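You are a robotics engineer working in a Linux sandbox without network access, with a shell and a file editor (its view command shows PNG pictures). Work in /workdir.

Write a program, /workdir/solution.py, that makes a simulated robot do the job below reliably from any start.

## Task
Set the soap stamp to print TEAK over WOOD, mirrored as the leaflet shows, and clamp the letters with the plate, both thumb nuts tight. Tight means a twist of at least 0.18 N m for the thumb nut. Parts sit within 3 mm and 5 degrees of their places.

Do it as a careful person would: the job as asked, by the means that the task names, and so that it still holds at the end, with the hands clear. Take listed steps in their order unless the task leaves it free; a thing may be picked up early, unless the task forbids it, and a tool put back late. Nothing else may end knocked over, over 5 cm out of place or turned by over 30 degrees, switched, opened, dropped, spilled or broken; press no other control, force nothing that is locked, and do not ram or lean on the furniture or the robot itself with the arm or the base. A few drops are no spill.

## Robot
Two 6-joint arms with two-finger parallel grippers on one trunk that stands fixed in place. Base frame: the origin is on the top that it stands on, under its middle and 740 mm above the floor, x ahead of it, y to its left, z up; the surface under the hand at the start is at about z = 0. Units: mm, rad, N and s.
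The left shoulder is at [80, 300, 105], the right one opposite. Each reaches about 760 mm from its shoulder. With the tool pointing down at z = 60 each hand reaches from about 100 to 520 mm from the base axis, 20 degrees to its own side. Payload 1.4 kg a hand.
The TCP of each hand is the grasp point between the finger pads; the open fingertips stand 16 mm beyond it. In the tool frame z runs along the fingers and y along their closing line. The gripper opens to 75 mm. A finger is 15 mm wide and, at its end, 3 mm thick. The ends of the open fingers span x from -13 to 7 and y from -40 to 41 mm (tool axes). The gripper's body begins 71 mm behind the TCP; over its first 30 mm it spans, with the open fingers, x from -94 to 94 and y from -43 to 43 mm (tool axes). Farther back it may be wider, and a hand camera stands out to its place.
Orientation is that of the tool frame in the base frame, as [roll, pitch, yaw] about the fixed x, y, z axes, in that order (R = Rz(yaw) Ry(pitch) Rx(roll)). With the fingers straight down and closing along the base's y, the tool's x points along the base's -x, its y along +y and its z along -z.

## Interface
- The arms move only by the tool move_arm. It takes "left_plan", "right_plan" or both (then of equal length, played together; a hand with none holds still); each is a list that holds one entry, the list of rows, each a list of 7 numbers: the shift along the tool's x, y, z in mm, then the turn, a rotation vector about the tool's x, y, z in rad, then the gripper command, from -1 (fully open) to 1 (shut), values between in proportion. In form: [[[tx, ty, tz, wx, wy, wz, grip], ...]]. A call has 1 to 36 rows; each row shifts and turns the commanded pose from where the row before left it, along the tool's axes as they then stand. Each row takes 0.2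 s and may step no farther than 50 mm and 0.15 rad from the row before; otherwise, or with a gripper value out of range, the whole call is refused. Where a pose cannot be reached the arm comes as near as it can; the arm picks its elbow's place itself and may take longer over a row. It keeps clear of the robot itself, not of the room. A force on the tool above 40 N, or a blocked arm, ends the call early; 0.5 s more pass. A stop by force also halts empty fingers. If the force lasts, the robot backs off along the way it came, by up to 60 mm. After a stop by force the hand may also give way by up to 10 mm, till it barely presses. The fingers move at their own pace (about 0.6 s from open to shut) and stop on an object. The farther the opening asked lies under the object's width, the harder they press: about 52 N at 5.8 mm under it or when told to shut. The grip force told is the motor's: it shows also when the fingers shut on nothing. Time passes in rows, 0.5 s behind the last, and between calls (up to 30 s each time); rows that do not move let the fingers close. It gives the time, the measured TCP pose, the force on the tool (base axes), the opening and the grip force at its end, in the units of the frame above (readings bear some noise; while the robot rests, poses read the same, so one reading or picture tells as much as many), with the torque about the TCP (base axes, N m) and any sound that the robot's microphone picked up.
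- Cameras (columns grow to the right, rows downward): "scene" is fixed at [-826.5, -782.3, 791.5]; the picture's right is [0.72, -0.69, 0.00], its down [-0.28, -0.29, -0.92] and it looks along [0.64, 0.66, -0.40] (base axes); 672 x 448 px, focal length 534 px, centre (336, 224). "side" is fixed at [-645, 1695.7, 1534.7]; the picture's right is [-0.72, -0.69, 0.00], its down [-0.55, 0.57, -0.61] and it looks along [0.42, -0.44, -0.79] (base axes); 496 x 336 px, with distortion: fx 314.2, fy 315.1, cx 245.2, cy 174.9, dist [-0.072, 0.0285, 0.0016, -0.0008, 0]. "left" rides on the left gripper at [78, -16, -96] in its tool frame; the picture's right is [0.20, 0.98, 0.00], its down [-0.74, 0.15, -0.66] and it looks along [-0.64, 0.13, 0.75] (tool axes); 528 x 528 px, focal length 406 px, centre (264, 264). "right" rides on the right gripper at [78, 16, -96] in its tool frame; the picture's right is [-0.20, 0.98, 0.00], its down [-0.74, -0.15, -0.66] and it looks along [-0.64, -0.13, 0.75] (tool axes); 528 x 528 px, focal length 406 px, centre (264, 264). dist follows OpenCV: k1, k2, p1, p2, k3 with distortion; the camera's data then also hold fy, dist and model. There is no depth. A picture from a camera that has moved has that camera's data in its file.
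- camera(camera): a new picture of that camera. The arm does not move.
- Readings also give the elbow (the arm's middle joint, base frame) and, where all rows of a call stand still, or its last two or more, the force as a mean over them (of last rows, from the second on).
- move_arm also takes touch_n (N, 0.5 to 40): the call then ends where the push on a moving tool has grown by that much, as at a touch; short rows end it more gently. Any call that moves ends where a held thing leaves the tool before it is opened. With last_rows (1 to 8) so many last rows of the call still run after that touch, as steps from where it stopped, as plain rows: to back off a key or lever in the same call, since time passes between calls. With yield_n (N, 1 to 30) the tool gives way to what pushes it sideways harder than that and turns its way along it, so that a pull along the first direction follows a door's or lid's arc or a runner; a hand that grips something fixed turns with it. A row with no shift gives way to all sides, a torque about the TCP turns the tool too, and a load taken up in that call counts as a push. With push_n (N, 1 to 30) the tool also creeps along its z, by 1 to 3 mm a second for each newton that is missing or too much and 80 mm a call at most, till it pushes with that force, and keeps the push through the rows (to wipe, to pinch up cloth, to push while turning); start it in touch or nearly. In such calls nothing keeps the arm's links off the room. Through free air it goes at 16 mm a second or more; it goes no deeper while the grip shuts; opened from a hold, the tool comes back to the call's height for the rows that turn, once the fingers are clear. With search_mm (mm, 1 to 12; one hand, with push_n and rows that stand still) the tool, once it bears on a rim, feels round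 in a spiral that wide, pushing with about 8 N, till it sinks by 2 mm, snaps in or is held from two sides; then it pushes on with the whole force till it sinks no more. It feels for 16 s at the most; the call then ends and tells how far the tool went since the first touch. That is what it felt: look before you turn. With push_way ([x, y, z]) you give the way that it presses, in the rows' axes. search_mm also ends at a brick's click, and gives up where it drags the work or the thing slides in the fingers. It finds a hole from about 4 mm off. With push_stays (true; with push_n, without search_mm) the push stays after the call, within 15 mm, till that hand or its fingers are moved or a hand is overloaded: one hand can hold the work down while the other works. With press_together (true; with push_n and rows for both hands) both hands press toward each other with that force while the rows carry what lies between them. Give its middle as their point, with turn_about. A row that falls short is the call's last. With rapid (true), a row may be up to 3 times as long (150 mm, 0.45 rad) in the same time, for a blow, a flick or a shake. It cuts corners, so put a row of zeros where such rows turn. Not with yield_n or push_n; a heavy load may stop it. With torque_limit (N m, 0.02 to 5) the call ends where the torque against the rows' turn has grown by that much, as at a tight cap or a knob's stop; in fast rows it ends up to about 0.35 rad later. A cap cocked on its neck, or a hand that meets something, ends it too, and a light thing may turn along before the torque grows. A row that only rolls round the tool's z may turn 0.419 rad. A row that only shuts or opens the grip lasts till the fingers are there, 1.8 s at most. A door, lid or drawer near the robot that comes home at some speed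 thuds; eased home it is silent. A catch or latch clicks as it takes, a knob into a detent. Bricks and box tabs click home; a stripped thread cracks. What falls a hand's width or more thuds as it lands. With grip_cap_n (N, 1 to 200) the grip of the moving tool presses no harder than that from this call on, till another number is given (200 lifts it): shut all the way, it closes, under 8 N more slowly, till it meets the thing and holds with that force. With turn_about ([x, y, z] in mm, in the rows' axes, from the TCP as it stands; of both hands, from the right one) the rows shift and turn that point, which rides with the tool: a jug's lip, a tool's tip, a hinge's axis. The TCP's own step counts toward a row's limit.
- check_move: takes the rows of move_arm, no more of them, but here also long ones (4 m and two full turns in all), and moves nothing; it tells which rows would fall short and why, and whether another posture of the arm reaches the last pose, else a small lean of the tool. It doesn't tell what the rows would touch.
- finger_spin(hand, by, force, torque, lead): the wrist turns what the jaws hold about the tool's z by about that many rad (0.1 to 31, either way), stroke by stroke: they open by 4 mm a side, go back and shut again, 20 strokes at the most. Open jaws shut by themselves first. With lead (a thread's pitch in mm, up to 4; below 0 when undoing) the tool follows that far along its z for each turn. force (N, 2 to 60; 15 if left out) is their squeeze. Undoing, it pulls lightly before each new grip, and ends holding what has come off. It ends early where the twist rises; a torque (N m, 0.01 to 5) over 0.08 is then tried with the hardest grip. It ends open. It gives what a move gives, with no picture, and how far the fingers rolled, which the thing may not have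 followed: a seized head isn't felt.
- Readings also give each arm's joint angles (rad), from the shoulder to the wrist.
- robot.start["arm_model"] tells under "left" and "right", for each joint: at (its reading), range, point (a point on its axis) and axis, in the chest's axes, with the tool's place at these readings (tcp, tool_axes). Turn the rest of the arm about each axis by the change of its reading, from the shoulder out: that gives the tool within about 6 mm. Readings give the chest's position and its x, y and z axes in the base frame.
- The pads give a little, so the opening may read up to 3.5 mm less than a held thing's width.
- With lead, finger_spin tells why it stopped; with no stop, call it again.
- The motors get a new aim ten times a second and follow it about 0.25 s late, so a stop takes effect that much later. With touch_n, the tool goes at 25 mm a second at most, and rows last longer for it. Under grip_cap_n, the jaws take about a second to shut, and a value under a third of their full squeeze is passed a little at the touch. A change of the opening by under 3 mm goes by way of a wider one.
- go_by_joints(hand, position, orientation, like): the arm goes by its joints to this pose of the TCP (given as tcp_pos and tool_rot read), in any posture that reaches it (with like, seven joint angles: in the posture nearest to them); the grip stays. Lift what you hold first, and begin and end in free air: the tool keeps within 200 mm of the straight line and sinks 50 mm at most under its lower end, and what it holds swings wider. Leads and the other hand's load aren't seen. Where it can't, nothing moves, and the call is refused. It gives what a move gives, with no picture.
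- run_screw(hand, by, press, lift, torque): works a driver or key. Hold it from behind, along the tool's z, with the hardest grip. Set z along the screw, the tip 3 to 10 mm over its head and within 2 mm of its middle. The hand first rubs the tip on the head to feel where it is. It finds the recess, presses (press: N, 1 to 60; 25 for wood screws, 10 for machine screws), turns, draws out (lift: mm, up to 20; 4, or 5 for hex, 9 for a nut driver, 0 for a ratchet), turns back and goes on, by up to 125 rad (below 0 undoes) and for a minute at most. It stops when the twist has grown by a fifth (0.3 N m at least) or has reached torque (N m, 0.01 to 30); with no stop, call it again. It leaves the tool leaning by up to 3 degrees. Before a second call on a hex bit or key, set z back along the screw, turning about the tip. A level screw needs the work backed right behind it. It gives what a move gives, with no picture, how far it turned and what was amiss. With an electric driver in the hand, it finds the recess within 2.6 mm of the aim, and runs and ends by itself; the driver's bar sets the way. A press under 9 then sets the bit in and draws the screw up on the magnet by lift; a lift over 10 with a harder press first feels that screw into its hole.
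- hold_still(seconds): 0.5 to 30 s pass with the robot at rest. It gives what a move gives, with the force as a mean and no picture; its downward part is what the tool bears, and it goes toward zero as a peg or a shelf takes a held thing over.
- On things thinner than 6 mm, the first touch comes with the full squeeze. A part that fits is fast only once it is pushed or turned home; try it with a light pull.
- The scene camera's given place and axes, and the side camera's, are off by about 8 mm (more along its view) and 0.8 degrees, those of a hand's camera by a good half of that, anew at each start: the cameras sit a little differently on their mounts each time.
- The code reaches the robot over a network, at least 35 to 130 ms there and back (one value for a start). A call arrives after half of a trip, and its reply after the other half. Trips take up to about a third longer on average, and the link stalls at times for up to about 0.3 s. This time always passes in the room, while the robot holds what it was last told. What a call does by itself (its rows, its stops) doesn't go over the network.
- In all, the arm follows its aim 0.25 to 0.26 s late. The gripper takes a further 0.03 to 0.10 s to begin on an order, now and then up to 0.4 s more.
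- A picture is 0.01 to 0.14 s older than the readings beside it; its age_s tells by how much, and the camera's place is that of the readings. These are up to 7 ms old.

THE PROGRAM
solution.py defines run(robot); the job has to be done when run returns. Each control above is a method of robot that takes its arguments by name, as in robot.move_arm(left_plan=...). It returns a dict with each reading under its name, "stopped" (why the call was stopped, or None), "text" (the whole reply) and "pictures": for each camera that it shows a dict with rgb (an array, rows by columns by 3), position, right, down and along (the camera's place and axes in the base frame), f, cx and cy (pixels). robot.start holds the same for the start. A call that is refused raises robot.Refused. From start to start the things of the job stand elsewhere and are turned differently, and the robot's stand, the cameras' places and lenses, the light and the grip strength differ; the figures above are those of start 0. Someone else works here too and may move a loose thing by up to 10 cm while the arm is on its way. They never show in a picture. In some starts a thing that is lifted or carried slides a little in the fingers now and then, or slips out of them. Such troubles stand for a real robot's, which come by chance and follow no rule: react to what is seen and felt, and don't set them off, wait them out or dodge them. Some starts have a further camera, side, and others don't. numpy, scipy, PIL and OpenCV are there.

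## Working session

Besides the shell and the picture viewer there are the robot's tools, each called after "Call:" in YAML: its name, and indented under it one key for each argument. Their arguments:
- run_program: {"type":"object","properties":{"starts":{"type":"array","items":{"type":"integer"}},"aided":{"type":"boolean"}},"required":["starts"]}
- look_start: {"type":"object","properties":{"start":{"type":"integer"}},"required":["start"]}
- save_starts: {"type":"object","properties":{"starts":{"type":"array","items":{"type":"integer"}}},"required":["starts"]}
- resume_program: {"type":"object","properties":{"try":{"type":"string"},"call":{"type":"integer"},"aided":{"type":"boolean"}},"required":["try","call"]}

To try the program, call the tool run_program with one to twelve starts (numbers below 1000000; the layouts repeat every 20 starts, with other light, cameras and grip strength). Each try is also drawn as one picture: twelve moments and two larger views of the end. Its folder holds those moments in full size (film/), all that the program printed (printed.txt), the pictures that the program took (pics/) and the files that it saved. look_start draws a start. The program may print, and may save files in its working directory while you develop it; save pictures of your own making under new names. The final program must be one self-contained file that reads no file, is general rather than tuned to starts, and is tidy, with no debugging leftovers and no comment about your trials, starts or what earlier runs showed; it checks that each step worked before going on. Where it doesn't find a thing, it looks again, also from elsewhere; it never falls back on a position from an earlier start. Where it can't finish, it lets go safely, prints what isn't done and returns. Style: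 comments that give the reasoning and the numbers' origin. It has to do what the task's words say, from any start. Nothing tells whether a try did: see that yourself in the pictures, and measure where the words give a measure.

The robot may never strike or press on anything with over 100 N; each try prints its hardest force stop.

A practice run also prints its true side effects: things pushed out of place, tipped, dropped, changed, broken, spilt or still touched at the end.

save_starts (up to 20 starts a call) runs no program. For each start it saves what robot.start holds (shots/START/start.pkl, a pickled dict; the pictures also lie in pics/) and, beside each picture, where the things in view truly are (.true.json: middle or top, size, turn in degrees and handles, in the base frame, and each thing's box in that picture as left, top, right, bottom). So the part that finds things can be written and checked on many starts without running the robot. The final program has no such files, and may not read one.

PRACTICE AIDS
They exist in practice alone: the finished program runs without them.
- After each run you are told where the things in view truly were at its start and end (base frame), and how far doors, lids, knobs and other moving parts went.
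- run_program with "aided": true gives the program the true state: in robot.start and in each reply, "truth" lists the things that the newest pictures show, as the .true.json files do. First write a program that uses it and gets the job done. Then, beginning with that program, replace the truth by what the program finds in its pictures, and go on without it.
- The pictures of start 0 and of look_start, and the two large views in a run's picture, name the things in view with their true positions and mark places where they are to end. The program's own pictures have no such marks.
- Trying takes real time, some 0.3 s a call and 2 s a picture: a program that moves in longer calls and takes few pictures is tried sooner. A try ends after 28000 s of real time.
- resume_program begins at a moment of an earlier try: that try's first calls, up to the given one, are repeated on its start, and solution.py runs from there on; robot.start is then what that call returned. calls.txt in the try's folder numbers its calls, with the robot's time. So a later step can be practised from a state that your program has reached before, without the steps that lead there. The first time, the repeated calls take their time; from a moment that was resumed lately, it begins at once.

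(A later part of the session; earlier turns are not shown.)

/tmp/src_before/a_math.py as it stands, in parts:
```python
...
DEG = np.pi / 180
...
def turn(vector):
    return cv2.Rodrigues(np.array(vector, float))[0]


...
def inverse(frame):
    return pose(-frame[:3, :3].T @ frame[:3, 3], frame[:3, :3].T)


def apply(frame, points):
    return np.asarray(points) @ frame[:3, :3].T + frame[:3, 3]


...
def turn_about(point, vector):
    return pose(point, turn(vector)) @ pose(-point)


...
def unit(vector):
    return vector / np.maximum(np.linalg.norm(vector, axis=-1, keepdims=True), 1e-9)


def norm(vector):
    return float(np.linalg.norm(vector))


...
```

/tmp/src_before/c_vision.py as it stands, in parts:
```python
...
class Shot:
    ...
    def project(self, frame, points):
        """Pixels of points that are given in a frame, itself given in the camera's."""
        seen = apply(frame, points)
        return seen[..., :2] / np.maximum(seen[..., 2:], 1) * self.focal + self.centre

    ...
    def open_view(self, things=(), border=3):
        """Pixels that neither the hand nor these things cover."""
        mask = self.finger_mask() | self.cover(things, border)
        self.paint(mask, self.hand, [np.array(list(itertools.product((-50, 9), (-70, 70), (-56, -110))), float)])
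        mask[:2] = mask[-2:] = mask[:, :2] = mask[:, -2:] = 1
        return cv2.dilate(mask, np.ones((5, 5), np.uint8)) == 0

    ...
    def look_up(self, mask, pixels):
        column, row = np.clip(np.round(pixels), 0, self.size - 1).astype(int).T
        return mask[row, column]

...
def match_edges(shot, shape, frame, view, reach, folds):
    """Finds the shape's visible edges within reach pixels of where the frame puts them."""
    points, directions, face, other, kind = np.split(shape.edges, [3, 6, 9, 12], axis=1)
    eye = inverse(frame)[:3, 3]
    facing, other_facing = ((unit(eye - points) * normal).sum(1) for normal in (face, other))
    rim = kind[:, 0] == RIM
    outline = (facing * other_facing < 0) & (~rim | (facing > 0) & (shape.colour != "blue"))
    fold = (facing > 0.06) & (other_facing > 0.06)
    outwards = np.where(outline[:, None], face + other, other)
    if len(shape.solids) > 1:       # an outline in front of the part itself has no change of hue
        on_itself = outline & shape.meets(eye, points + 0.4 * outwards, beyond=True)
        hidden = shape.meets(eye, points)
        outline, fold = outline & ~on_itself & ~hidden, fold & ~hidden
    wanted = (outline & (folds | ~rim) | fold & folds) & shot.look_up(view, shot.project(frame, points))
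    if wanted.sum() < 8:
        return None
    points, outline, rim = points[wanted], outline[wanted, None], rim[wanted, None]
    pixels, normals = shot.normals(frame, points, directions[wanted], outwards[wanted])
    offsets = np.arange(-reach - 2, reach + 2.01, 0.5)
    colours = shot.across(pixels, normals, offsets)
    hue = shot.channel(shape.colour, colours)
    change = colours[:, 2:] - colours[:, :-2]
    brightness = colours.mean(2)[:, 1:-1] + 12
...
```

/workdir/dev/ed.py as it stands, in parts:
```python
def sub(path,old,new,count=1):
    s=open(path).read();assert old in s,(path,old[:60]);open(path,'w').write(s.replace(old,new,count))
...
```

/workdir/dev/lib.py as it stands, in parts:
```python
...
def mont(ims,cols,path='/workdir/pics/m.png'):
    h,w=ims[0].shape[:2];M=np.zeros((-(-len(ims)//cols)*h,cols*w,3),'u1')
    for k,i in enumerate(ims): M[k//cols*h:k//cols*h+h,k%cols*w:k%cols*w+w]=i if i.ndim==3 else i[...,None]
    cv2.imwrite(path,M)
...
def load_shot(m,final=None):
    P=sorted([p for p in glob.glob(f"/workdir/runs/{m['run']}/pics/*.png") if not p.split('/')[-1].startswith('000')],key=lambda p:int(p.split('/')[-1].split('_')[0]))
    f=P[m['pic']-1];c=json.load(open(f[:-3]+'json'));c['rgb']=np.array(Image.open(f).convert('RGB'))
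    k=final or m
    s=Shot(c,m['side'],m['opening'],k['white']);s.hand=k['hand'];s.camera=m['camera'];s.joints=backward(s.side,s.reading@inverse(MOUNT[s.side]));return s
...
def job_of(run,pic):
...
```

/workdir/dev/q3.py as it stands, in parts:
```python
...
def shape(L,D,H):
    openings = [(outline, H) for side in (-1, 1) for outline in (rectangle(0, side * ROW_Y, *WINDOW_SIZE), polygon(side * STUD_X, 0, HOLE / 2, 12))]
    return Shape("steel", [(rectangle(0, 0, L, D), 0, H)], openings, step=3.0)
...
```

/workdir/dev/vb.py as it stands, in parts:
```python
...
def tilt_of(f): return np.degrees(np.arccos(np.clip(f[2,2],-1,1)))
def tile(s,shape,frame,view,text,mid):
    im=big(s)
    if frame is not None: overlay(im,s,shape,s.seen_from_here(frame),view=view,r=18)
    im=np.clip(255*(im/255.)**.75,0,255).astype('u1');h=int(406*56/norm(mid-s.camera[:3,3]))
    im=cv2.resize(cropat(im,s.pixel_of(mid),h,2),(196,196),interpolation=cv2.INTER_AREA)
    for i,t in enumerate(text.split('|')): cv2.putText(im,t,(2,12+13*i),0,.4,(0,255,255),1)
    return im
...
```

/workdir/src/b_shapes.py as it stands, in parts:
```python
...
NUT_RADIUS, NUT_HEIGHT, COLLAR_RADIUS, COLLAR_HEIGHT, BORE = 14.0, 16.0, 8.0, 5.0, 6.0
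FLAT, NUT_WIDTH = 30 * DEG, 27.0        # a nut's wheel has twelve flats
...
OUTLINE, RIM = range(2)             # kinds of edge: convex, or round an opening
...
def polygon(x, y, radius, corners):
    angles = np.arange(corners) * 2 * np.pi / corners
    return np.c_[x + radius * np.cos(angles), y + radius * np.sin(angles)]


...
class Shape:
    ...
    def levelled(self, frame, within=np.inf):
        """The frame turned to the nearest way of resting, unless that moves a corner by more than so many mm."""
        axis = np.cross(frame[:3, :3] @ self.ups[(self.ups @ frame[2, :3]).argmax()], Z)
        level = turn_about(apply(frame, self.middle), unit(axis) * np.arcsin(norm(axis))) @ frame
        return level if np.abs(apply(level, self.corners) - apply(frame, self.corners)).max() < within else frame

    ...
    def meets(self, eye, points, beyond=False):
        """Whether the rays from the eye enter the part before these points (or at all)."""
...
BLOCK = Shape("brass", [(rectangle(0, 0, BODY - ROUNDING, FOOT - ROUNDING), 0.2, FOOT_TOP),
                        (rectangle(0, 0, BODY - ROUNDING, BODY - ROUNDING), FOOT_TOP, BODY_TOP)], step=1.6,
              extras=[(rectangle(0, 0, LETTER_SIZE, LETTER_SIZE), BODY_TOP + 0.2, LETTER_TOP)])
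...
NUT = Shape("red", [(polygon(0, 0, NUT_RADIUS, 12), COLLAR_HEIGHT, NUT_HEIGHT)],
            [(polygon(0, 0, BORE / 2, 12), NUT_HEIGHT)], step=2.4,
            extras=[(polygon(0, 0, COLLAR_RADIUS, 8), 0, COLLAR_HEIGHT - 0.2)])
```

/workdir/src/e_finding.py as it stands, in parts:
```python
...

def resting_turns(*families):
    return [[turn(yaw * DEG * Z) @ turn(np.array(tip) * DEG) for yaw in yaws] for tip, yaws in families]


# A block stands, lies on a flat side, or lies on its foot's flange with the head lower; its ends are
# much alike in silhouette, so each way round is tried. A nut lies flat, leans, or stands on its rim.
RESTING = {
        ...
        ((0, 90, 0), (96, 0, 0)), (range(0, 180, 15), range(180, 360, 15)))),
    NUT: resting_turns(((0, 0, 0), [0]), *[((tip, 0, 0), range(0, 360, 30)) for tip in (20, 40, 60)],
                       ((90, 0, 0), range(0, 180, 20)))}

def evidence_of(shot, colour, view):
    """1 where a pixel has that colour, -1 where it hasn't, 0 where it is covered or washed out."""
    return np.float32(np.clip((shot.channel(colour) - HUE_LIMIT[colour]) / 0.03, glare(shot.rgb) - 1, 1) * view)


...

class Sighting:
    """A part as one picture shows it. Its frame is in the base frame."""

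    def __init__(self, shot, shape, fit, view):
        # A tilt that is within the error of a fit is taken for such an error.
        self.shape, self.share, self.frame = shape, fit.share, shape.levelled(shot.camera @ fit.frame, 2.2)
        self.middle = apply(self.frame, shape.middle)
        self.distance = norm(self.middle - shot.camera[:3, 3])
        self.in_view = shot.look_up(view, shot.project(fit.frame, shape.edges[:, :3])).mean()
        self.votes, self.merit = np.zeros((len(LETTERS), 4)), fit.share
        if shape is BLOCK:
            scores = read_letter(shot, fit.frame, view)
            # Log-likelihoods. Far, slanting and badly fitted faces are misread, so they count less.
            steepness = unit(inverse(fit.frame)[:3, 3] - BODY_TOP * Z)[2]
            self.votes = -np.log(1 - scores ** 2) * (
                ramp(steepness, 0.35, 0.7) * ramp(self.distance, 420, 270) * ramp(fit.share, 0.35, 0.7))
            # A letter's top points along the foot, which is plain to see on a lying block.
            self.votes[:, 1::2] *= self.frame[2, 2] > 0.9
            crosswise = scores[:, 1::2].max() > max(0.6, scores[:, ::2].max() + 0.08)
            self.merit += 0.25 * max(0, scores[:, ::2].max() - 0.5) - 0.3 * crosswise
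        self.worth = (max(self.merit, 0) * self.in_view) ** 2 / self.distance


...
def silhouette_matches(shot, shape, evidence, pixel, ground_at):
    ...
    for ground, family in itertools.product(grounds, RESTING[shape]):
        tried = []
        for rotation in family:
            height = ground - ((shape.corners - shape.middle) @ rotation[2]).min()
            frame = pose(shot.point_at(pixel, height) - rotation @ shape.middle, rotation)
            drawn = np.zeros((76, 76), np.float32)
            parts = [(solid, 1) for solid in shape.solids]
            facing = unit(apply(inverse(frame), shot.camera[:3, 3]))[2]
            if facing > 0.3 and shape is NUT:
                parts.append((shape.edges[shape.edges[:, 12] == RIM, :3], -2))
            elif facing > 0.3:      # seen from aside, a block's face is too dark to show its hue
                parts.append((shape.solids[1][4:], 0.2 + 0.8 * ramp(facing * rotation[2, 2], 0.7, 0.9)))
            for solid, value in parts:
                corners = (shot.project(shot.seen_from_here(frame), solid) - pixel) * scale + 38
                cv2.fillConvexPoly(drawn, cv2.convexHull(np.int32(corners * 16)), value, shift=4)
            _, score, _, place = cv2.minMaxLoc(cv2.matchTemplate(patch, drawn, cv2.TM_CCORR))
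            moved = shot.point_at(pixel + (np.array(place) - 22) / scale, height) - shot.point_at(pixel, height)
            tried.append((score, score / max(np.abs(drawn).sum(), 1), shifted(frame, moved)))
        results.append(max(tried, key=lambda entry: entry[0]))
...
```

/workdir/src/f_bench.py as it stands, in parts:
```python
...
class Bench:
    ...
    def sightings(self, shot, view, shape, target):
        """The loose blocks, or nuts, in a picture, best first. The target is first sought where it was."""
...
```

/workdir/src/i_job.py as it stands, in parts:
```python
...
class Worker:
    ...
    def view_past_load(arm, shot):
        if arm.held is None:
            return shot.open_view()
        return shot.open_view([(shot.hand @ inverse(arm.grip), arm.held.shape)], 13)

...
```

```bash
cd /workdir && cat dev/hook.py && cat dev/p1.py && cat dev/ed.py && cat dev/lg.sh
```

```text
# ---- development hook (never in the final program) ----
import pickle,time,sys,traceback,os
np.set_printoptions(precision=2,suppress=True,linewidth=200)
_L=dict(calls=0,pics=0,t=0,truth={},n=0,t0=time.time());_out=None;MAXPICS=330
def P(*a):
    print('[c%d p%d t%.0f]'%(_L['calls'],_L['pics'],_L['t']),*[round(x,2) if isinstance(x,float) else x for x in a],file=_out,flush=True)
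class Spy:
    def __init__(s,r): s.r=r;s.start=r.start;s.Refused=r.Refused;s.see(r.start)
    def see(s,o):
        _L['t']=o.get('time',_L['t'])
        _L['now']=o.get('truth') or []
        if o.get('truth'):
            names={t['name'] for t in o['truth']}
            for t in o['truth']:
                k=[k for k,v in _L['truth'].items() if v['name']==t['name'] and (t['name'] not in('thumb nut','letter o block') or norm(np.subtract(v['centre'],t['centre']))<20)]
                _L['truth'][k[0] if k else len(_L['truth'])]=t
    def __getattr__(s,n):
        def f(**k):
            if _L['pics']>MAXPICS: raise SystemExit('budget')
            o=getattr(s.r,n)(**k);_L['calls']+=1;_L['pics']+=len(o.get('pictures') or {});s.see(o)
            extra=[l for l in o['text'].split('\n') if not l.startswith(('time:','left_','right_','chest')) and l.strip() and 'joints allow' not in l]
            extra=[l for l in extra if 'changed by as much' not in l];st=o.get('stopped');st=None if st and 'changed by as much' in st else st
            if n!='camera' and (st or extra): P(n,'stop:',st,'|',' / '.join(extra)[:420])
            return o
        return f
def _gauge():
    h=[t for t in _L['truth'].values() if t['name']=='type holder']
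    if not h or 'bench' not in _L: return np.eye(4)
    return lying_flat(*h[0]['centre'][:2],HOLDER_TOP,h[0]['yaw']*DEG)@inverse(_L['bench'].holder)
def _near(thing):
    key='block' if thing.shape is BLOCK else 'nut' if thing.shape is NUT else 'plate'
    c=[t for t in _L['truth'].values() if key in t['name']]
    if not c: return ''
    m=apply(_gauge(),thing.middle)
    t=min(c,key=lambda t:norm(m-t['centre']));return f"| true {t['name'][6:9]} d={np.round(m-t['centre'],1)} yaw {t['yaw']} tilt {t['tilt']}"
_SH={'brass':BLOCK,'red':NUT,'steel':PLATE}
def _save(j,tag):
    def th(t): return {**t.__dict__,'shape':t.shape.colour}
    S=dict(arms=[{**{k:v for k,v in a.__dict__.items() if k not in('robot','bench')},'open_shot':a.open_shot.__dict__,'held':a.held and th(a.held)} for a in j.arms],
           bench={**j.bench.__dict__,'things':[th(t) for t in j.bench.things]},truth=_L['truth'])
    pickle.dump(S,open(f'state_{tag}.pkl','wb'));P('STATE',tag,'at call',_L['calls'])
def _load(robot,path):
    S=pickle.load(open(path,'rb'));j=Job(robot)
    def th(d):
        t=Thing(_SH[d['shape']],d['frame']);t.__dict__.update({**d,'shape':t.shape});return t
    j.bench.__dict__.update({**S['bench'],'things':[th(d) for d in S['bench']['things']]});j.bench.set_holder(j.bench.holder)
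    for a,d in zip(j.arms,S['arms']):
        s=Shot.__new__(Shot);s.__dict__.update(d['open_shot']);a.__dict__.update({**d,'open_shot':s,'held':d['held'] and th(d['held'])})
    _L['bench']=j.bench;_L['truth']=S['truth'];return j
def _th(t): return f"{t.shape.colour} {t.letter} {t.lead:.2f} w{t.worth*1e3:.1f} {t.middle.round()} yaw {yaw_of(t.frame)/DEG:.0f} tilt {np.arccos(np.clip(t.frame[2,2],-1,1))/DEG:.0f} {_near(t)}"
def _draw(tag,shot,shape,frame,text):
    k=2;im=cv2.resize(np.clip(shot.rgb[:,:,::-1],0,255).astype('u1'),None,fx=k,fy=k,interpolation=cv2.INTER_CUBIC)
    m=match_edges(shot,shape,frame,shot.blank()==0,2,True)
    if m is not None:
        u=shot.project(frame,m[0]);res=((m[1]-u)*m[2]).sum(1)
        for p,e in zip(u,res): cv2.circle(im,tuple(np.round(((p+.5)*k-.5)*16).astype(int)),18,(0,255,0) if abs(e)<.9 else (0,0,255),-1,cv2.LINE_AA,4)
    im=im[::-1,::-1].copy();cv2.putText(im,f"p{_L['pics']} {tag} {text}",(4,30),0,1,(0,255,255),2)
    _L['n']+=1;cv2.imwrite(f"o{_L['pics']:03d}_{tag}.jpg",im,[cv2.IMWRITE_JPEG_QUALITY,80])
def dbg(what,*a):
    if what=='note': P(*a)
    elif what=='fit':
        tag,shot,shape,fit=a[:4];d=difference(a[4],fit.frame) if len(a)>4 else np.zeros(6)
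        P('  fit',tag,'%.2f'%fit.share,fit.matched,d[:3],d[3:]/DEG);_draw(tag,shot,shape,fit.frame,'%.2f'%fit.share)
    elif what=='calib':
        j,m=a
        if len(j.holder_views)%10==0: P('calib rms %.2f'%np.sqrt((m**2).mean()),j.bench.holder[:2,3],yaw_of(j.bench.holder)/DEG,*[np.r_[x.errors[:6]/DEG,x.errors[12:15],x.errors[15:]/DEG].round(1) for x in j.arms]);_L['bench']=j.bench
    elif what=='state': _save(*a)
    elif what=='survey':
        for t in a[0].bench.things: P(' ',_th(t))
    elif what=='plan':
        t,p=a;P('PLAN',_th(t))
        if p: T=t.frame@p.skew@p[1];P('    ',p[0].side,'direct' if p.direct else 'relay',p.opening,(turn_vector(p.skew)/DEG).round(),'grip',p[1][:3,3].round(1),'z',p[1][:3,2].round(2),'joints',(p[0].joints_for(T)/DEG).round(),'cpu %.0f'%time.process_time())
    elif what=='take': P('  take',a[0].letter,'%.2f w%.1f'%(a[0].lead,a[0].worth*1e3),a[1][:3],a[1][3:]/DEG,_near(a[0]))
    elif what=='lag':
        arm,lag,r=a;_LAG.append((_L['calls'],arm.side,arm.aim.copy(),lag,bool(r['stopped']),arm.held is not None,arm.force.copy()))
        if norm(lag[:3])>6: P('  LAG',arm.side,arm.aim[:3,:3]@lag[:3],lag[3:]/DEG,arm.force)
    elif what=='grip': P('  grip w',a[0].width,'miss',a[1][:3],a[1][3:]/DEG,'f',a[0].force)
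    elif what=='down': P('  down at',a[1][:3,3].round(),'dz',a[0].tool[2,3]-a[1][2,3],'f',a[0].force)
_run=run;_LAG=[];_META=[]
_shoot=Arm.shoot
def _sh(s):
    o=_shoot(s);_META.append(dict(call=_L['calls'],pic=_L['pics'],side=s.side,opening=o.opening,camera=o.camera,hand=s.hand,white=s.white,holder=s.bench.holder,grip=s.grip if s.held else None,held=s.held and s.held.shape.colour,
        things=[(t.shape.colour,t.frame,t.letter,t.in_place) for t in s.bench.things],truth=list(_L['truth'].values()),now=_L['now']));return o
Arm.shoot=_sh
def run(robot):
    global _out
    _out=open('log.txt','w')
    try: _run(Spy(robot))
    except BaseException: P(traceback.format_exc());print(traceback.format_exc().strip().split(chr(10))[-1][:150])
    pickle.dump((_LAG,_META),open('meta.pkl','wb'))
    P('END real %.0f cpu %.0f'%(time.time()-_L['t0'],time.process_time()))
def dbg(*a):pass
exec(open('/workdir/dev/lib.py').read())
def sim(s,seed,flip):
    j=true_job(s,seed,flip);b=j.bench;out=[]
    for a in j.arms: a.reading=a.aim=forward(a.side,a.joints_for(a.facing(-40,170,160)))
    def carry(t,goal,final,name):
        txt=name+('' if t.upright else '~')+':'
        for k in range(5):
            pl=Planner(j.arms,b,t,goal);p=pl.choose_grip()
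            if p is None: txt+='NONE(%d,%d)'%tuple(t.middle[:2]);break
            a,g,d=p.arm,p.grip,p.direct;txt+=a.side[0]+('*' if p.opening!=pl.grips.opening else '')
            if a.route(drawn_back(t.frame@p.skew@g),p.opening) is None: txt+='!way'
            if d: break
            c=pl.choose_spot([(a,g,0.)])
            if c[2] is None: txt+='NOSPOT';break
            t.frame=c[2]@inverse(g)
            if t.frame[2,2]>.9: t.frame=lying_flat(*t.frame[:2,3],b.ground_at(t.middle),yaw_of(t.frame))
        else: txt+='LOOP'
        t.frame=b.holder@final;t.in_place=True;out.append(txt)
    for p in j.pockets:
        ts=[t for t in b.loose(BLOCK) if t.letter==p.letter]
        if ts: carry(ts[0],j.letter_goal(p),p.seat,p.letter)
        else: out.append(p.letter+'?')
    carry(b.loose(PLATE)[0],j.plate_goal(),pose(Z),'P')
    for side in(-1,1):
        if b.loose(NUT): carry(b.loose(NUT)[0],j.nut_goal(side),pose((side*STUD_X,0,6)),'n')
    return ' '.join(out)
seed=int(sys.argv[1])
for s in ([int(x) for x in sys.argv[2].split(',')] if len(sys.argv)>2 else range(20)):
    t=time.time();print(s,sim(s,seed*100+s,seed%2),'%.0fs'%(time.time()-t),flush=True)
def sub(path,old,new,count=1):
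    s=open(path).read();assert old in s,(path,old[:60]);open(path,'w').write(s.replace(old,new,count))
def between(path,a,b,new):
    s=open(path).read();i=s.index(a);j=s.index(b,i) if b else len(s);open(path,'w').write(s[:i]+new+s[j:])
#!/bin/bash
# lg.sh RUN [from_call] [to_call] : compact log without routine lines
awk -v a=${2:-0} -v b=${3:-99999} '{c=substr($1,3)+0; if(c>=a&&c<=b)print}' /workdir/runs/$1/log.txt | grep -v -E 'fit holder|fit calib|     over |     touch |     slid |   letter |stroke' | cut -c1-${W:-185}
```

```bash
cd /workdir && cat dev/lib.py && W=170 dev/lg.sh 020_start58 0 9999 | tail -30; cat dev/ov.py | head -30
```

```text
import glob,pickle,time,sys
for _f in sorted(glob.glob('/workdir/src/[a-z]_*.py')): exec(compile(open(_f).read(),_f,'exec'))
np.set_printoptions(precision=2,suppress=True,linewidth=170)
def big(shot,k=2): return cv2.resize(np.clip(shot.rgb[:,:,::-1],0,255).astype('u1'),None,fx=k,fy=k,interpolation=cv2.INTER_CUBIC)
def overlay(im,shot,shape,frame,k=2,view=None,r=14):
    m=match_edges(shot,shape,frame,shot.open_view() if view is None else view,2,True)
    if m is None: return im
    u=shot.project(frame,m[0]);res=((m[1]-u)*m[2]).sum(1)
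    for p,e in zip(u,res): cv2.circle(im,tuple(np.round(((p+.5)*k-.5)*16).astype(int)),r,(0,255,0) if abs(e)<.9 else (0,0,255),-1,cv2.LINE_AA,4)
    return im
def cropat(im,u,h,k): return cv2.getRectSubPix(im,(h*k,h*k),(float((u[0]+.5)*k),float((u[1]+.5)*k)))[::-1,::-1].copy()
def mont(ims,cols,path='/workdir/pics/m.png'):
    h,w=ims[0].shape[:2];M=np.zeros((-(-len(ims)//cols)*h,cols*w,3),'u1')
    for k,i in enumerate(ims): M[k//cols*h:k//cols*h+h,k%cols*w:k%cols*w+w]=i if i.ndim==3 else i[...,None]
    cv2.imwrite(path,M)
def label(im,t): cv2.putText(im,t,(2,12),0,.4,(0,255,255),1);return im
import json
from PIL import Image
def load_run(run):
    LAG,META=pickle.load(open(f'/workdir/runs/{run}/meta.pkl','rb'))
    for m in META: m['run']=run
    return META
def load_shot(m,final=None):
    P=sorted([p for p in glob.glob(f"/workdir/runs/{m['run']}/pics/*.png") if not p.split('/')[-1].startswith('000')],key=lambda p:int(p.split('/')[-1].split('_')[0]))
    f=P[m['pic']-1];c=json.load(open(f[:-3]+'json'));c['rgb']=np.array(Image.open(f).convert('RGB'))
    k=final or m
    s=Shot(c,m['side'],m['opening'],k['white']);s.hand=k['hand'];s.camera=m['camera'];s.joints=backward(s.side,s.reading@inverse(MOUNT[s.side]));return s
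class FakeRobot:
    class Refused(Exception): pass
    def __init__(s): s.start=pickle.load(open('/workdir/shots/0/start.pkl','rb'))
_SH={'brass':BLOCK,'red':NUT,'steel':PLATE}
def job_at(m):
    "A Job as it stood at a picture of a run (errors as usual unless a state is given)"
    j=Job(FakeRobot());j.bench.set_holder(m['holder'])
    for c,f,l,ip in m['things']:
        t=Thing(_SH[c],f);t.in_place=ip;j.bench.things.append(t)
        if l: t.votes[LETTERS.index(l),0]=3
    a=[a for a in j.arms if a.side==m['side']][0];a.hand=m['hand'];a.width=m['opening']
    a.reading=a.aim=forward(a.side,a.joints_for(m['camera']@m['hand']))
    return j,a
def load_state(path):
    S=pickle.load(open(path,'rb'));j=Job(FakeRobot())
    def th(d):
        t=Thing(_SH[d['shape']],d['frame']);t.__dict__.update({**d,'shape':t.shape});return t
    j.bench.__dict__.update({**S['bench'],'things':[th(d) for d in S['bench']['things']]});j.bench.set_holder(j.bench.holder)
    for a,d in zip(j.arms,S['arms']):
        s=Shot.__new__(Shot);s.__dict__.update(d['open_shot']);a.__dict__.update({**d,'open_shot':s,'held':d['held'] and th(d['held'])})
    return j,S['truth']
def true_layout(s):
    tr=[]
    for c in ('scene','side','left','right'):
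        try: t=json.load(open(f'/workdir/shots/{s}/pics/000_{c}.true.json'))
        except FileNotFoundError: continue
        for x in (t if isinstance(t,list) else t['things']):
            if not any(y['name']==x['name'] and y['centre']==x['centre'] for y in tr): tr.append(x)
    return tr
def true_job(s,seed=None,flip=0):
    tr=true_layout(s);j=Job(FakeRobot());h=[t for t in tr if t['name']=='type holder'][0]
    j.bench.set_holder(lying_flat(*h['centre'][:2],HOLDER_TOP,h['yaw']*DEG));rng=np.random.default_rng(seed)
    for a in j.arms:
        if seed is not None: a.errors=USUAL_ERRORS+ERROR_SPREADS*rng.normal(size=18)*np.r_[[.8]*6,[.5]*12]
        a.open_shot=Shot(j.robot.start['pictures'][a.side],a.side,75,np.ones(3))
    for t in tr:
        n=t['name'];sh=BLOCK if 'block' in n else NUT if 'nut' in n else PLATE if 'plate' in n else None
        if sh is None: continue
        R=turn(t['yaw']*DEG*Z)@turn((1-2*flip)*t['tilt']*DEG*(Y if t['tilt']==90 else X))
        f=pose(np.array(t['centre'])-R@sh.middle,R)
        low=apply(f,sh.corners)[:,2].min();f[2,3]+=(t['foot_top_z'][0] if t['tilt']<5 else max(t['foot_top_z'][0],j.bench.ground_at(f[:3,3]) if sh is BLOCK else 0))-low
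        th=Thing(sh,f);th.worth=.004
        if sh is BLOCK: th.votes[LETTERS.index(n[7].upper()),0]=3
        j.bench.things.append(th)
    j.bench.search_anew();return j

def job_of(run,pic):
    "Job as at a picture, with the calibration of the survey"
    j,truth=load_state(f'/workdir/runs/{run}/state_survey.pkl');m=[m for m in load_run(run) if m['pic']==pic][0]
    j.bench.things=[]
    for c,f,l,ip in m['things']:
        t=Thing(_SH[c],f);t.in_place=ip;t.worth=.004;j.bench.things.append(t)
        if l: t.votes[LETTERS.index(l),0]=3
    a=[a for a in j.arms if a.side==m['side']][0];a.width=m['opening'];a.reading=a.aim=forward(a.side,a.joints_for(m['camera']@m['hand']))
    if m['held']: a.held=Thing(_SH[m['held']],a.tool@inverse(m['grip']));a.grip=a.first_grip=m['grip']
    return j,a,m
def th(t): return f"{t.shape.colour} {t.letter} {t.lead:.2f} {t.middle.round()} yaw {yaw_of(t.frame)/DEG:.0f} tilt {np.arccos(np.clip(t.frame[2,2],-1,1))/DEG:.0f}"
[c340 p104 t618] STATE plate at call 340
[c340 p104 t618] PLAN red None 0.00 w3.0 [ 355. -251.   17.] yaw 4 tilt 0 | true nut d=[ 0.4 -0.   0.1] yaw -175.0 tilt 0
[c340 p104 t618]      right relay 40.0 [0. 0. 0.] grip [ 0.  0. 23.] z [ 0.  0. -1.] joints [ 11.  18. 105.  56.  88. -10.] cpu 45
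[c343 p105 t627]   take None 0.00 w3.2 [-0.09 -0.88  0.21] [-0.   -0.   -0.74] | true nut d=[ 0.4 -0.9  0.3] yaw -175.0 tilt 0
[c345 p106 t629]   take None 0.00 w3.8 [ 0.03 -1.6  -0.11] [-0.   -0.   -0.27] | true nut d=[ 0.5 -1.6 -0. ] yaw -175.0 tilt 0
[c347 p106 t632]   grip w 26.2 miss [ 0.17 -0.44  0.94] [ 0.2  -0.06 -0.36] f [-0.6  0.6  0.2]
[c349 p107 t633]   fit hold 0.68 47 [0.39 0.24 1.33] [-0.17  0.03  0.17]
[c351 p108 t638]   fit hold 0.66 45 [-0.42  0.09  0.74] [ 0.17 -0.05  0.12]
[c352 p108 t640]   down at [289.  60.  27.] dz 4.41 f [ 0.7 -1.9  7. ]
[c355 p108 t644] PLAN red None 0.00 w2.3 [222. -72.  13.] yaw -3 tilt 0 | true nut d=[  0.4   3.5 -10.4] yaw -1.0 tilt 90
[c355 p108 t644]      left direct 40.0 [0. 0. 0.] grip [ 0.  0. 23.] z [ 0.  0. -1.] joints [ 59.  29.  90.  61.  90. 103.] cpu 46
[c361 p110 t657] SETBACK it is not where it was
[c361 p110 t657] PLAN red None 0.00 w2.4 [290.  60.  16.] yaw -13 tilt 0 | true nut d=[ 0.7 -1.7 -0.5] yaw 165.0 tilt 0
[c361 p110 t657]      left direct 40.0 [0. 0. 0.] grip [ 0.  0. 23.] z [ 0.  0. -1.] joints [ 38.  19. 104.  58.  90.  72.] cpu 47
[c363 p111 t660]   take None 0.00 w3.5 [-0.68  1.04  1.73] [ 0.  -0.  -3.7] | true nut d=[ 0.3 -0.5  1.2] yaw 165.0 tilt 0
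[c365 p112 t662]   take None 0.00 w3.8 [-1.7   0.33  2.42] [ 0.   -0.   -4.91] | true nut d=[-0.9 -1.   1.9] yaw 165.0 tilt 0
[c367 p112 t665]   grip w 26.2 miss [ 0.61 -0.21  1.18] [-0.29  0.05 -0.  ] f [0.2 0.2 0.3]
[c369 p113 t666]   fit hold 0.73 51 [-1.39 -0.24 -0.17] [ 0.29 -0.52  0.14]
[c371 p114 t672]   fit hold 0.57 32 [ 0.18  0.49 -0.43] [ 0.53 -0.27 -0.1 ]
[c375 p114 t680]    stud -0.76 [ 0.05 -1.08 -3.15] f [-1.4 -0.6  1.4]
[c421 p114 t860] move_arm stop: stopped in row 10 (left hand): the torque grew by the amount asked; the commanded pose is now the measured one | stopped in row 10 (left h
[c422 p114 t862]    twist [-0.25  0.33 -0.1   0.05 -0.1   2.57] [0.07 0.35 0.25] [ 0.7 -0.6  1.3] 25.9
[c425 p114 t866] PLAN red None 0.00 w1.7 [225. -70.  16.] yaw 1 tilt 96 | true nut d=[ 3.4  6.6 -6.6] yaw -1.0 tilt 90
[c425 p114 t866]      right relay 43.0 [-15.   0.   0.] grip [-2.4  8.9 20. ] z [ 0.2  -0.76 -0.62] joints [ 61. -19. 150.  12.  90. -40.] cpu 48
[c428 p115 t875]   take None 0.00 w2.4 [-0.79  6.12 -0.79] [-6.43 -2.72  6.73] | true nut d=[1.1 6.6 0.2] yaw -1.0 tilt 90
[c430 p116 t878]   take None 0.00 w3.0 [-1.82  6.33 -0.9 ] [-6.39 -2.53  6.72] | true nut d=[0.1 6.7 0.3] yaw -1.0 tilt 90
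[c432 p116 t880]   grip w 26.6 miss [-0.11  0.82  0.15] [-0.06 -0.11 -0.1 ] f [-0.6 -1.4  0.6]
[c434 p117 t882]   fit hold 0.39 26 [ 0.09  1.91 -0.76] [-0.55 -0.4   0.26]
[c434 p117 t882]   fit hold 0.71 27 [-0.07  1.28  4.22] [-12.13  -3.44  -0.24]
[c438 p117 t892] END real 947 cpu 50
import sys,glob,cv2,numpy as np
# ov.py run  n[:tag] ... [crop=x0,y0,x1,y1] [w=400] [cols=4]
run=sys.argv[1];o=dict(a.split('=') for a in sys.argv[2:] if '=' in a);ims=[]
x0,y0,x1,y1=map(int,o.get('crop','0,0,1056,1056').split(','));w=int(o.get('w',400));cols=int(o.get('cols',4))
for a in sys.argv[2:]:
    if '=' in a: continue
    n,_,tag=a.partition(':');fs=sorted(glob.glob(f'/workdir/runs/{run}/o{int(n):03d}_{tag or "*"}.jpg'))
    for f in fs or [None]:
        if f: im=cv2.imread(f)
        else:
            P=sorted(glob.glob(f'/workdir/runs/{run}/pics/*.png'),key=lambda p:int(p.split('/')[-1].split('_')[0]));P=[p for p in P if not p.split('/')[-1].startswith('000')]
            im=cv2.resize(cv2.imread(P[int(n)-1]),(1056,1056),interpolation=cv2.INTER_CUBIC)[::-1,::-1]
        im=np.clip(255*(im/255.)**float(o.get('g',1)),0,255).astype('u1')
        im=cv2.resize(im[y0:y1,x0:x1],(w,w*(y1-y0)//(x1-x0)),interpolation=cv2.INTER_AREA);cv2.putText(im,f.split('/')[-1][:-4] if f else n,(2,14),0,.5,(0,255,255),1);ims.append(im)
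h=ims[0].shape[0];cols=min(cols,len(ims));M=np.zeros((-(-len(ims)//cols)*h,cols*w,3),'u1')
for k,i in enumerate(ims): M[k//cols*h:k//cols*h+h,k%cols*w:k%cols*w+w]=i
cv2.imwrite('/workdir/pics/m.png',M)
```

```bash
cd /workdir && python3 dev/ov.py 020_start58 109 110 114:holder 115 116 117:hold g=0.8 w=500 cols=3
```

```text
(no output)
```

View /workdir/pics/m.png

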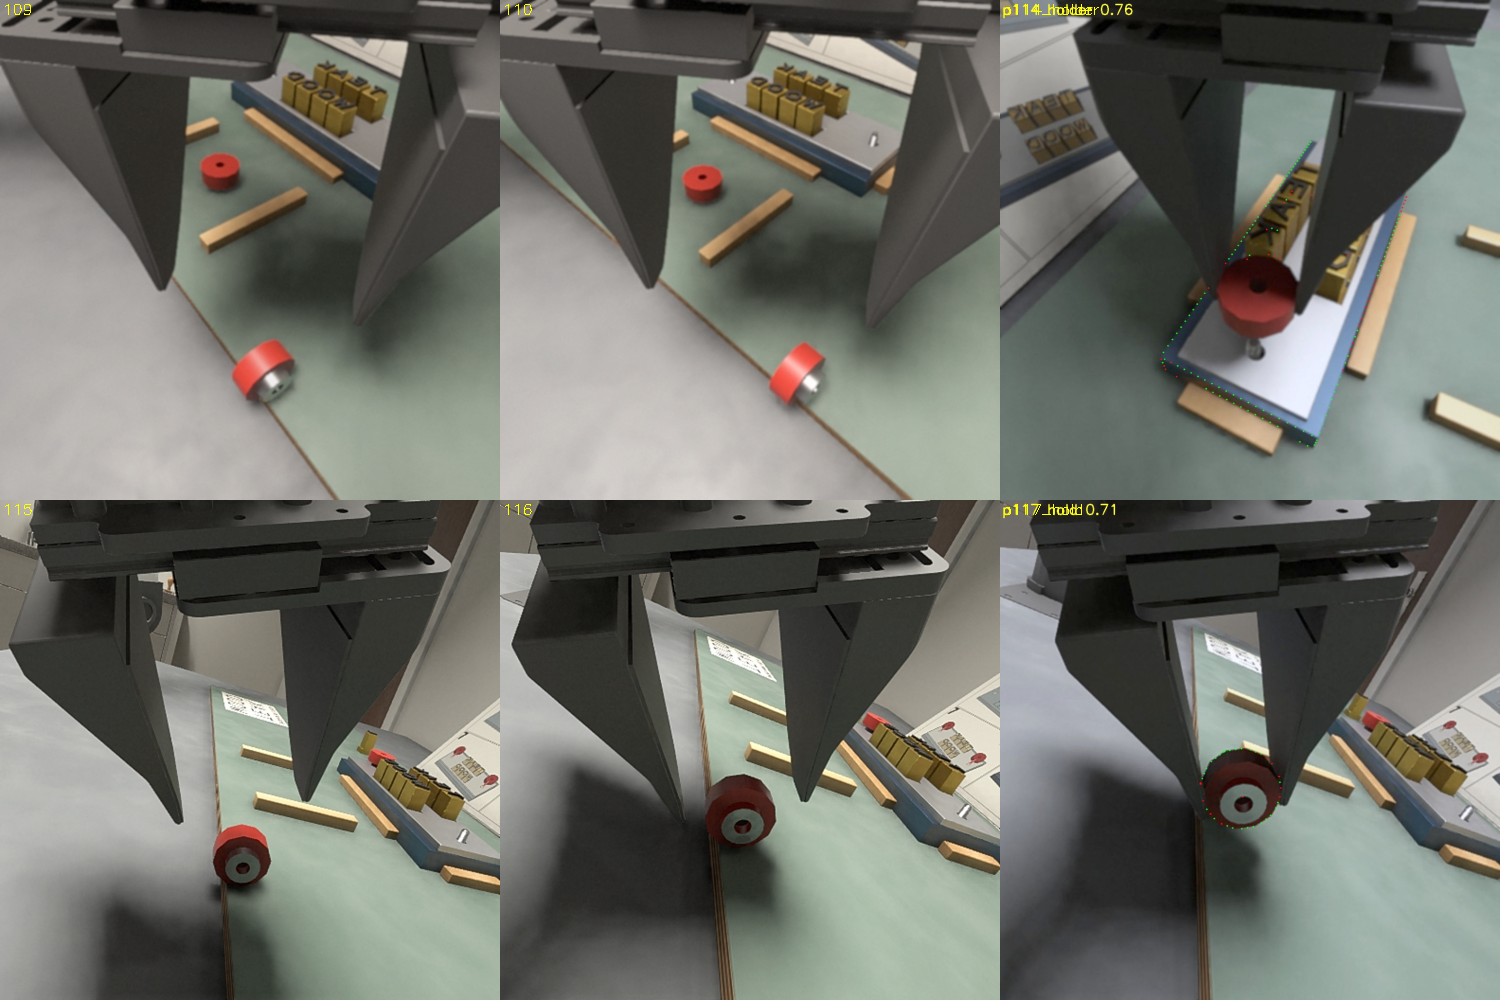

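```bash
cd /workdir && cp -r src /tmp/src_020 && cat > /tmp/e1.py <<'EOF'
exec(open('/workdir/dev/ed.py').read())
E='/workdir/src/e_finding.py'
sub(E,'''# much alike in silhouette, so each way round is tried. A nut lies flat, leans, or stands on its rim.''',
'''# much alike in silhouette, so each way round is tried. A nut lies flat, leans, stands on its rim or
# lies upside down.''')
sub(E,'''    NUT: resting_turns(((0, 0, 0), [0]), *[((tip, 0, 0), range(0, 360, 30)) for tip in (20, 40, 60)],
                       ((90, 0, 0), range(0, 180, 20)))}''',
'''    NUT: resting_turns(((0, 0, 0), [0]), *[((tip, 0, 0), range(0, 360, 30)) for tip in (20, 40, 60)],
                       ((90, 0, 0), range(0, 360, 20)), ((180, 0, 0), [0]))}''')
sub(E,'''class Sighting:
    """A part as one picture shows it. Its frame is in the base frame."""

    def __init__(self, shot, shape, fit, view):
''','''def collar_side(shot, frame, view):
    """A nut's frame, turned over if the picture has the collar on the other face of the wheel."""
    facing = unit(inverse(frame)[:3, 3] - NUT.middle)[2]
    ring = np.c_[polygon(0, 0, 0.7 * COLLAR_RADIUS, 24), np.full(24, NUT_HEIGHT if facing > 0 else COLLAR_HEIGHT)]
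    red = shot.look_up(evidence_of(shot, "red", view), shot.project(frame, ring)).mean()
    if abs(facing) < 0.25 or red * np.sign(facing) > -0.5:
        return frame
    return frame @ turn_about((COLLAR_HEIGHT + NUT_HEIGHT) / 2 * Z, np.pi * X)


class Sighting:
    """A part as one picture shows it. Its frame is in the base frame."""

    def __init__(self, shot, shape, fit, view):
        frame = collar_side(shot, fit.frame, view) if shape is NUT else fit.frame
''')
sub(E,"shape.levelled(shot.camera @ fit.frame, 2.2)","shape.levelled(shot.camera @ frame, 2.2)")
sub(E,'''            if facing > 0.3 and shape is NUT:
                parts.append((shape.edges[shape.edges[:, 12] == RIM, :3], -2))
''','''            if abs(facing) > 0.3 and shape is NUT:      # the bore, or else the collar
                parts.append((NUT.edges[NUT.edges[:, 12] == RIM, :3], -2) if facing > 0 else (NUT.bulk[1][8:], -0.5))
''')
EOF
python3 /tmp/e1.py && cat dev/v2.py dev/v1.py | head -70; cat dev/vb.py
```

```text
# blob finder benchmark
exec(open('/workdir/dev/vb.py').read())
from multiprocessing import Pool
C=pickle.load(open('/tmp/vb.pkl','rb'));cv2.setNumThreads(1)
step=int(sys.argv[1]) if len(sys.argv)>1 else 3
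C=[k for i,k in enumerate(C) if k['truth'] and (i%step==0 or any(20<t['tilt']<85 for t in k['truth']))]
def work(k):
    out=[];b=case_bench(k);s=case_shot(k);view=case_view(k,s);eye=s.camera[:3,3];t0=time.process_time()
    S=[g for sh in (BLOCK,NUT) for g in b.sightings(s,view,sh,None)];dt=time.process_time()-t0
    inner=s.well_inside(view);used=set()
    for x in k['truth']:
        nut='nut' in x['name'];d=norm(x['middle']-eye)
        g=min([g for g in S if (g.shape is NUT)==nut],key=lambda g:norm(g.middle-x['middle']),default=None)
        if g is not None and norm(g.middle-x['middle'])>14+.04*d: g=None
        used.add(g)
        if not plain_to_see(eye-x['middle']) or not s.look_up(inner,s.pixel_of(x['middle'])[None])[0] or b.behind_leaflet(eye,x['middle'])[0]: continue
        ok=g is not None and g.merit>=.6 and g.in_view>=.6
        r=dict(kind='nut' if nut else 'stand' if x['tilt']<5 else 'lie' if x['tilt']>85 else 'lean',ok=ok,dt=dt,tilt=abs(tilt_of(g.frame)-x['tilt']) if ok else 0,d=d)
        if not ok or r['tilt']>8: r['tile']=tile(s,NUT if nut else BLOCK,g and g.frame,view,f"{k['run'][-2:]} p{k['pic']} d{d:.0f} T{x['tilt']}|"+(f"s{g.share:.2f} t{tilt_of(g.frame):.0f}" if g else ''),x['middle'])
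        out.append(r)
    for g in S:
        if g not in used and g.merit>=.6 and g.in_view>=.6 and not any(norm(apply(f,_SH[c].middle)-g.middle)<20 for c,f,_,_ in k['things']):
            out.append(dict(kind='ghost',ok=True,dt=dt,tilt=0,d=g.distance,tile=tile(s,g.shape,g.frame,view,f"GHOST {k['run'][-2:]} p{k['pic']}|s{g.share:.2f} t{tilt_of(g.frame):.0f}",g.middle)))
    return out
R=sum(Pool(2).map(work,C,4),[])
for kind in ('stand','lie','lean','nut','ghost'):
    sel=[r for r in R if r['kind']==kind];print(kind,len(sel),'missed',sum(not r['ok'] for r in sel),'tilt>8',sum(r['tilt']>8 for r in sel),'tilt>30',sum(r['tilt']>30 for r in sel))
print('cpu',np.mean([r['dt'] for r in R]))
T=[]
for kind in ('lean','ghost','lie','nut','stand'): T+=[r['tile'] for r in sorted(R,key=lambda r:r['d']) if r['kind']==kind and 'tile' in r][:8 if kind!='stand' else 40]
mont(T[:40],8)
# tracked sightings
exec(open('/workdir/dev/vb.py').read())
from multiprocessing import Pool
C=pickle.load(open('/tmp/vb.pkl','rb'));cv2.setNumThreads(1)
def work(k):
    out=[];s=None
    if k['pic']<25: return out
    b=case_bench(k)
    for t in b.loose(BLOCK)+b.loose(NUT):
        tr=[x for x in k['truth'] if ('nut' in x['name'])==(t.shape is NUT) and norm(x['middle']-t.middle)<9 and abs(x['tilt']-tilt_of(t.frame))<20]
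        if not tr or norm(t.middle-k['camera'][:3,3])>240: continue
        if s is None: s=case_shot(k);view=case_view(k,s)
        g=sight(s,t.shape,b.at_rest(t,s.camera[:3,3]),view)
        if g.in_view<.9: continue
        x=tr[0];dy=((yaw_of(g.frame)-x['yaw'])/DEG+90)%180-90 if t.shape is BLOCK and x['tilt']<5 else 0
        r=dict(run=k['run'],pic=k['pic'],nut=t.shape is NUT,share=g.share,merit=g.merit,d=g.middle-x['middle'],dtilt=tilt_of(g.frame)-x['tilt'],dyaw=dy,lying=x['tilt']>20,ov=getattr(g,'overlap',0))
        r['tile']=tile(s,t.shape,g.frame,view,f"{k['run'][-2:]} p{k['pic']} s{g.share:.2f} o{r['ov']:.2f}|t{r['dtilt']:.0f} y{dy:.0f} z{r['d'][2]:.0f}",g.middle);out.append(r)
    return out
R=sum(Pool(2).map(work,C,8),[])
for name,sel in (('standing',[r for r in R if not r['nut'] and not r['lying']]),('lying',[r for r in R if not r['nut'] and r['lying']]),('nuts',[r for r in R if r['nut']])):
    sh=np.array([r['share'] for r in sel]);dy=np.abs([r['dyaw'] for r in sel]);dt=np.abs([r['dtilt'] for r in sel]);dz=np.array([r['d'][2] for r in sel])
    print(name,len(sel),'share pct',np.percentile(sh,[1,5,20,50]),'ov',np.percentile([r['ov'] for r in sel],[1,5,20,50]),'<.7:',(sh<.7).sum(),'yaw>8:',(dy>8).sum(),'yaw>45',(dy>45).sum(),'tilt',np.percentile(dt,[50,90,99]),'dz',np.percentile(dz,[1,10,50,90,99]))
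R.sort(key=lambda r:r['share']-abs(r['dyaw'])/60);mont([r['tile'] for r in R[:40]],8)
# vision benchmark data: python3 dev/vb.py build RUNGLOB  -> /tmp/vb.pkl
def dbg(*a):pass
exec(open('/workdir/dev/lib.py').read())
import os
def cases(pattern):
    out=[]
    for d in sorted(glob.glob('/workdir/runs/'+pattern)):
        run=os.path.basename(d);M=load_run(run);last={m['side']:m for m in M}
        h=[t for t in M[-1]['truth'] if t['name']=='type holder']
        if not h: continue
        P=sorted([p for p in glob.glob(f"{d}/pics/*.png") if not p.split('/')[-1].startswith('000')],key=lambda p:int(p.split('/')[-1].split('_')[0]))
        S=pickle.load(open(d+'/state_survey.pkl','rb'));H=S['bench']['holder']
        G=H@inverse(lying_flat(*h[0]['centre'][:2],HOLDER_TOP,h[0]['yaw']*DEG));j,_=load_state(d+'/state_survey.pkl');arms={a.side:a for a in j.arms}
        before=set()
        for m in M:
            fresh=m.get('now') or [t for t in m['truth'] if id(t) not in before];before={id(t) for t in m['truth']}
            f=P[m['pic']-1];c=json.load(open(f[:-3]+'json'));c['rgb']=np.zeros((528,528,3),'u1')
            a=arms[m['side']];s=Shot(c,m['side'],m['opening'],a.white);a.place_camera(s);tr=[]
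            for t in fresh:
                if ('block' in t['name'] or 'nut' in t['name']) and t['foot_top_z'][0]<12:
                    p=apply(G,np.array(t['centre']));u=s.pixel_of(p)
                    if apply(inverse(s.camera),p)[2]>50 and (u>0).all() and (u<528).all():
                        tr.append(dict(name=t['name'],middle=p,yaw=t['yaw']*DEG+yaw_of(G),tilt=t['tilt']))
            out.append(dict(run=run,pic=m['pic'],file=f,side=m['side'],opening=m['opening'],white=a.white,hand=a.hand,camera=s.camera,holder=H,held=m['held'],grip=m['grip'],things=m['things'],truth=tr))
    return out
def case_shot(k):
    c=json.load(open(k['file'][:-3]+'json'));c['rgb']=np.array(Image.open(k['file']).convert('RGB'))
    s=Shot(c,k['side'],k['opening'],k['white']);s.hand=k['hand'];s.camera=k['camera'];return s
def case_bench(k):
    b=Bench();b.set_holder(k['holder'])
    for c,f,l,ip in k['things']:
        t=Thing(_SH[c],f);t.in_place=ip;t.worth=.003;b.things.append(t)
    if not b.all(PLATE) and k['held']!='steel': b.things.append(Thing(PLATE,b.on_rests))
    return b
def case_view(k,s): return s.open_view([(s.hand@inverse(k['grip']),_SH[k['held']])],13) if k['held'] else s.open_view()
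def tilt_of(f): return np.degrees(np.arccos(np.clip(f[2,2],-1,1)))
def tile(s,shape,frame,view,text,mid):
    im=big(s)
    if frame is not None: overlay(im,s,shape,s.seen_from_here(frame),view=view,r=18)
    im=np.clip(255*(im/255.)**.75,0,255).astype('u1');h=int(406*56/norm(mid-s.camera[:3,3]))
    im=cv2.resize(cropat(im,s.pixel_of(mid),h,2),(196,196),interpolation=cv2.INTER_AREA)
    for i,t in enumerate(text.split('|')): cv2.putText(im,t,(2,12+13*i),0,.4,(0,255,255),1)
    return im
if sys.argv[1:2]==['build']:
    C=sum([cases(p) for p in sys.argv[2:]],[]);pickle.dump(C,open('/tmp/vb.pkl','wb'));print(len(C),sum(len(k['truth']) for k in C))
```

```bash
cd /workdir && cat > dev/v4.py <<'EOF'
# v4.py run:pic ... : blob finder for nuts (or blocks with B) on given pictures
sys_argv=__import__('sys').argv
exec(open('/workdir/dev/vb.py').read())
T=[];shape=BLOCK if 'B' in sys.argv else NUT
for a in sys.argv[1:]:
    if ':' not in a: continue
    run,pic=a.split(':');j,arm,m=job_of(run,int(pic));s=load_shot(m);view=j.view_past_load(arm,s)
    for t in m['now']:
        if ('nut' if shape is NUT else 'block') in t['name'] and t['tilt']>5: print('   true',t['centre'],t['yaw'],t['tilt'])
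    for g in j.bench.sightings(s,view,shape,None):
        print(a,'share %.2f'%g.share,'inview %.2f'%g.in_view,apply(inverse(j.bench.holder)*0+np.eye(4),g.middle).round(1),'axis',g.frame[:3,2].round(2))
        T.append(tile(s,shape,g.frame,view,f"p{pic} s{g.share:.2f}|t{tilt_of(g.frame):.0f}",g.middle))
mont(T,6)
EOF
python3 dev/v4.py 020_start58:109 020_start58:110 020_start58:115 020_start58:116
```

```text
   true [221.0, -75.0, 23.0] -1.0 90
020_start58:109 share 0.81 inview 1.00 [289.7  60.3  16.5] axis [-0.  0.  1.]
020_start58:109 share 0.53 inview 1.00 [221.6 -77.9  21.4] axis [0.03 1.   0.02]
   true [221.0, -75.0, 23.0] -1.0 90
020_start58:110 share 0.82 inview 1.00 [290.   60.4  16.5] axis [-0. -0.  1.]
020_start58:110 share 0.49 inview 1.00 [223.9 -75.5  16.7] axis [-0.02  0.99  0.11]
   true [221.0, -75.0, 23.0] -1.0 90
   true [221.0, -75.0, 23.0] -1.0 90
020_start58:116 share 0.74 inview 1.00 [221.3 -74.6  23. ] axis [0.05 1.   0.  ]
```

View /workdir/pics/m.png

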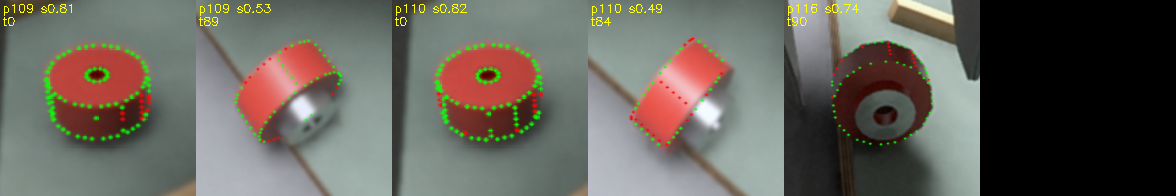

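```bash
cd /workdir && cat > /tmp/e2.py <<'EOF'
exec(open('/workdir/dev/ed.py').read())
E='/workdir/src/e_finding.py'
sub(E,'''def resting_turns(*families):
    return [[turn(yaw * DEG * Z) @ turn(np.array(tip) * DEG) for yaw in yaws] for tip, yaws in families]
''','''def resting_turns(*families, spin=0.0):
    return [[turn(yaw * DEG * Z) @ turn(np.array(tip) * DEG) @ turn(spin * Z) for yaw in yaws] for tip, yaws in families]
''')
sub(E,"((180, 0, 0), [0]))}","((180, 0, 0), [0]), spin=FLAT / 2)}")
sub('/workdir/src/c_vision.py','''    if len(shape.solids) > 1:       # an outline in front of the part itself has no change of hue
        on_itself = outline & shape.meets(eye, points + 0.4 * outwards, beyond=True)
        hidden = shape.meets(eye, points)
        outline, fold = outline & ~on_itself & ~hidden, fold & ~hidden
''','''    if len(shape.solids) > 1:       # an outline in front of the part itself has no change of hue
        outline &= ~shape.meets(eye, points + 0.4 * outwards, beyond=True)
    if len(shape.bulk) > 1:
        hidden = shape.meets(eye, points)
        outline, fold = outline & ~hidden, fold & ~hidden
''')
EOF
python3 /tmp/e2.py; python3 dev/v4.py 020_start58:109 020_start58:110 020_start58:115 020_start58:116; python3 - <<'EOF'
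import sys;sys.argv=['x']
exec(open('/workdir/dev/vb.py').read())
j,arm,m=job_of('020_start58',115);s=load_shot(m);view=s.open_view()
p=np.array([221.3,-74.6,23]);print(s.camera[:3,3],norm(p-s.camera[:3,3]),np.degrees(np.arcsin(unit(s.camera[:3,3]-p)[2])))
EOF
```

```text
   true [221.0, -75.0, 23.0] -1.0 90
020_start58:109 share 0.80 inview 1.00 [289.8  60.5  16.4] axis [ 0. -0.  1.]
020_start58:109 share 0.43 inview 1.00 [222.2 -74.9  18.5] axis [0.04 0.98 0.18]
   true [221.0, -75.0, 23.0] -1.0 90
020_start58:110 share 0.84 inview 1.00 [290.1  60.4  16.4] axis [-0. -0.  1.]
020_start58:110 share 0.51 inview 1.00 [224.8 -70.   15.1] axis [ 0.02 -0.99 -0.11]
   true [221.0, -75.0, 23.0] -1.0 90
   true [221.0, -75.0, 23.0] -1.0 90
020_start58:116 share 0.73 inview 1.00 [221.3 -74.6  23. ] axis [0.04 1.   0.  ]
[ 173.43 -232.59  124.67] 193.8784908486389 31.62905184216478
```

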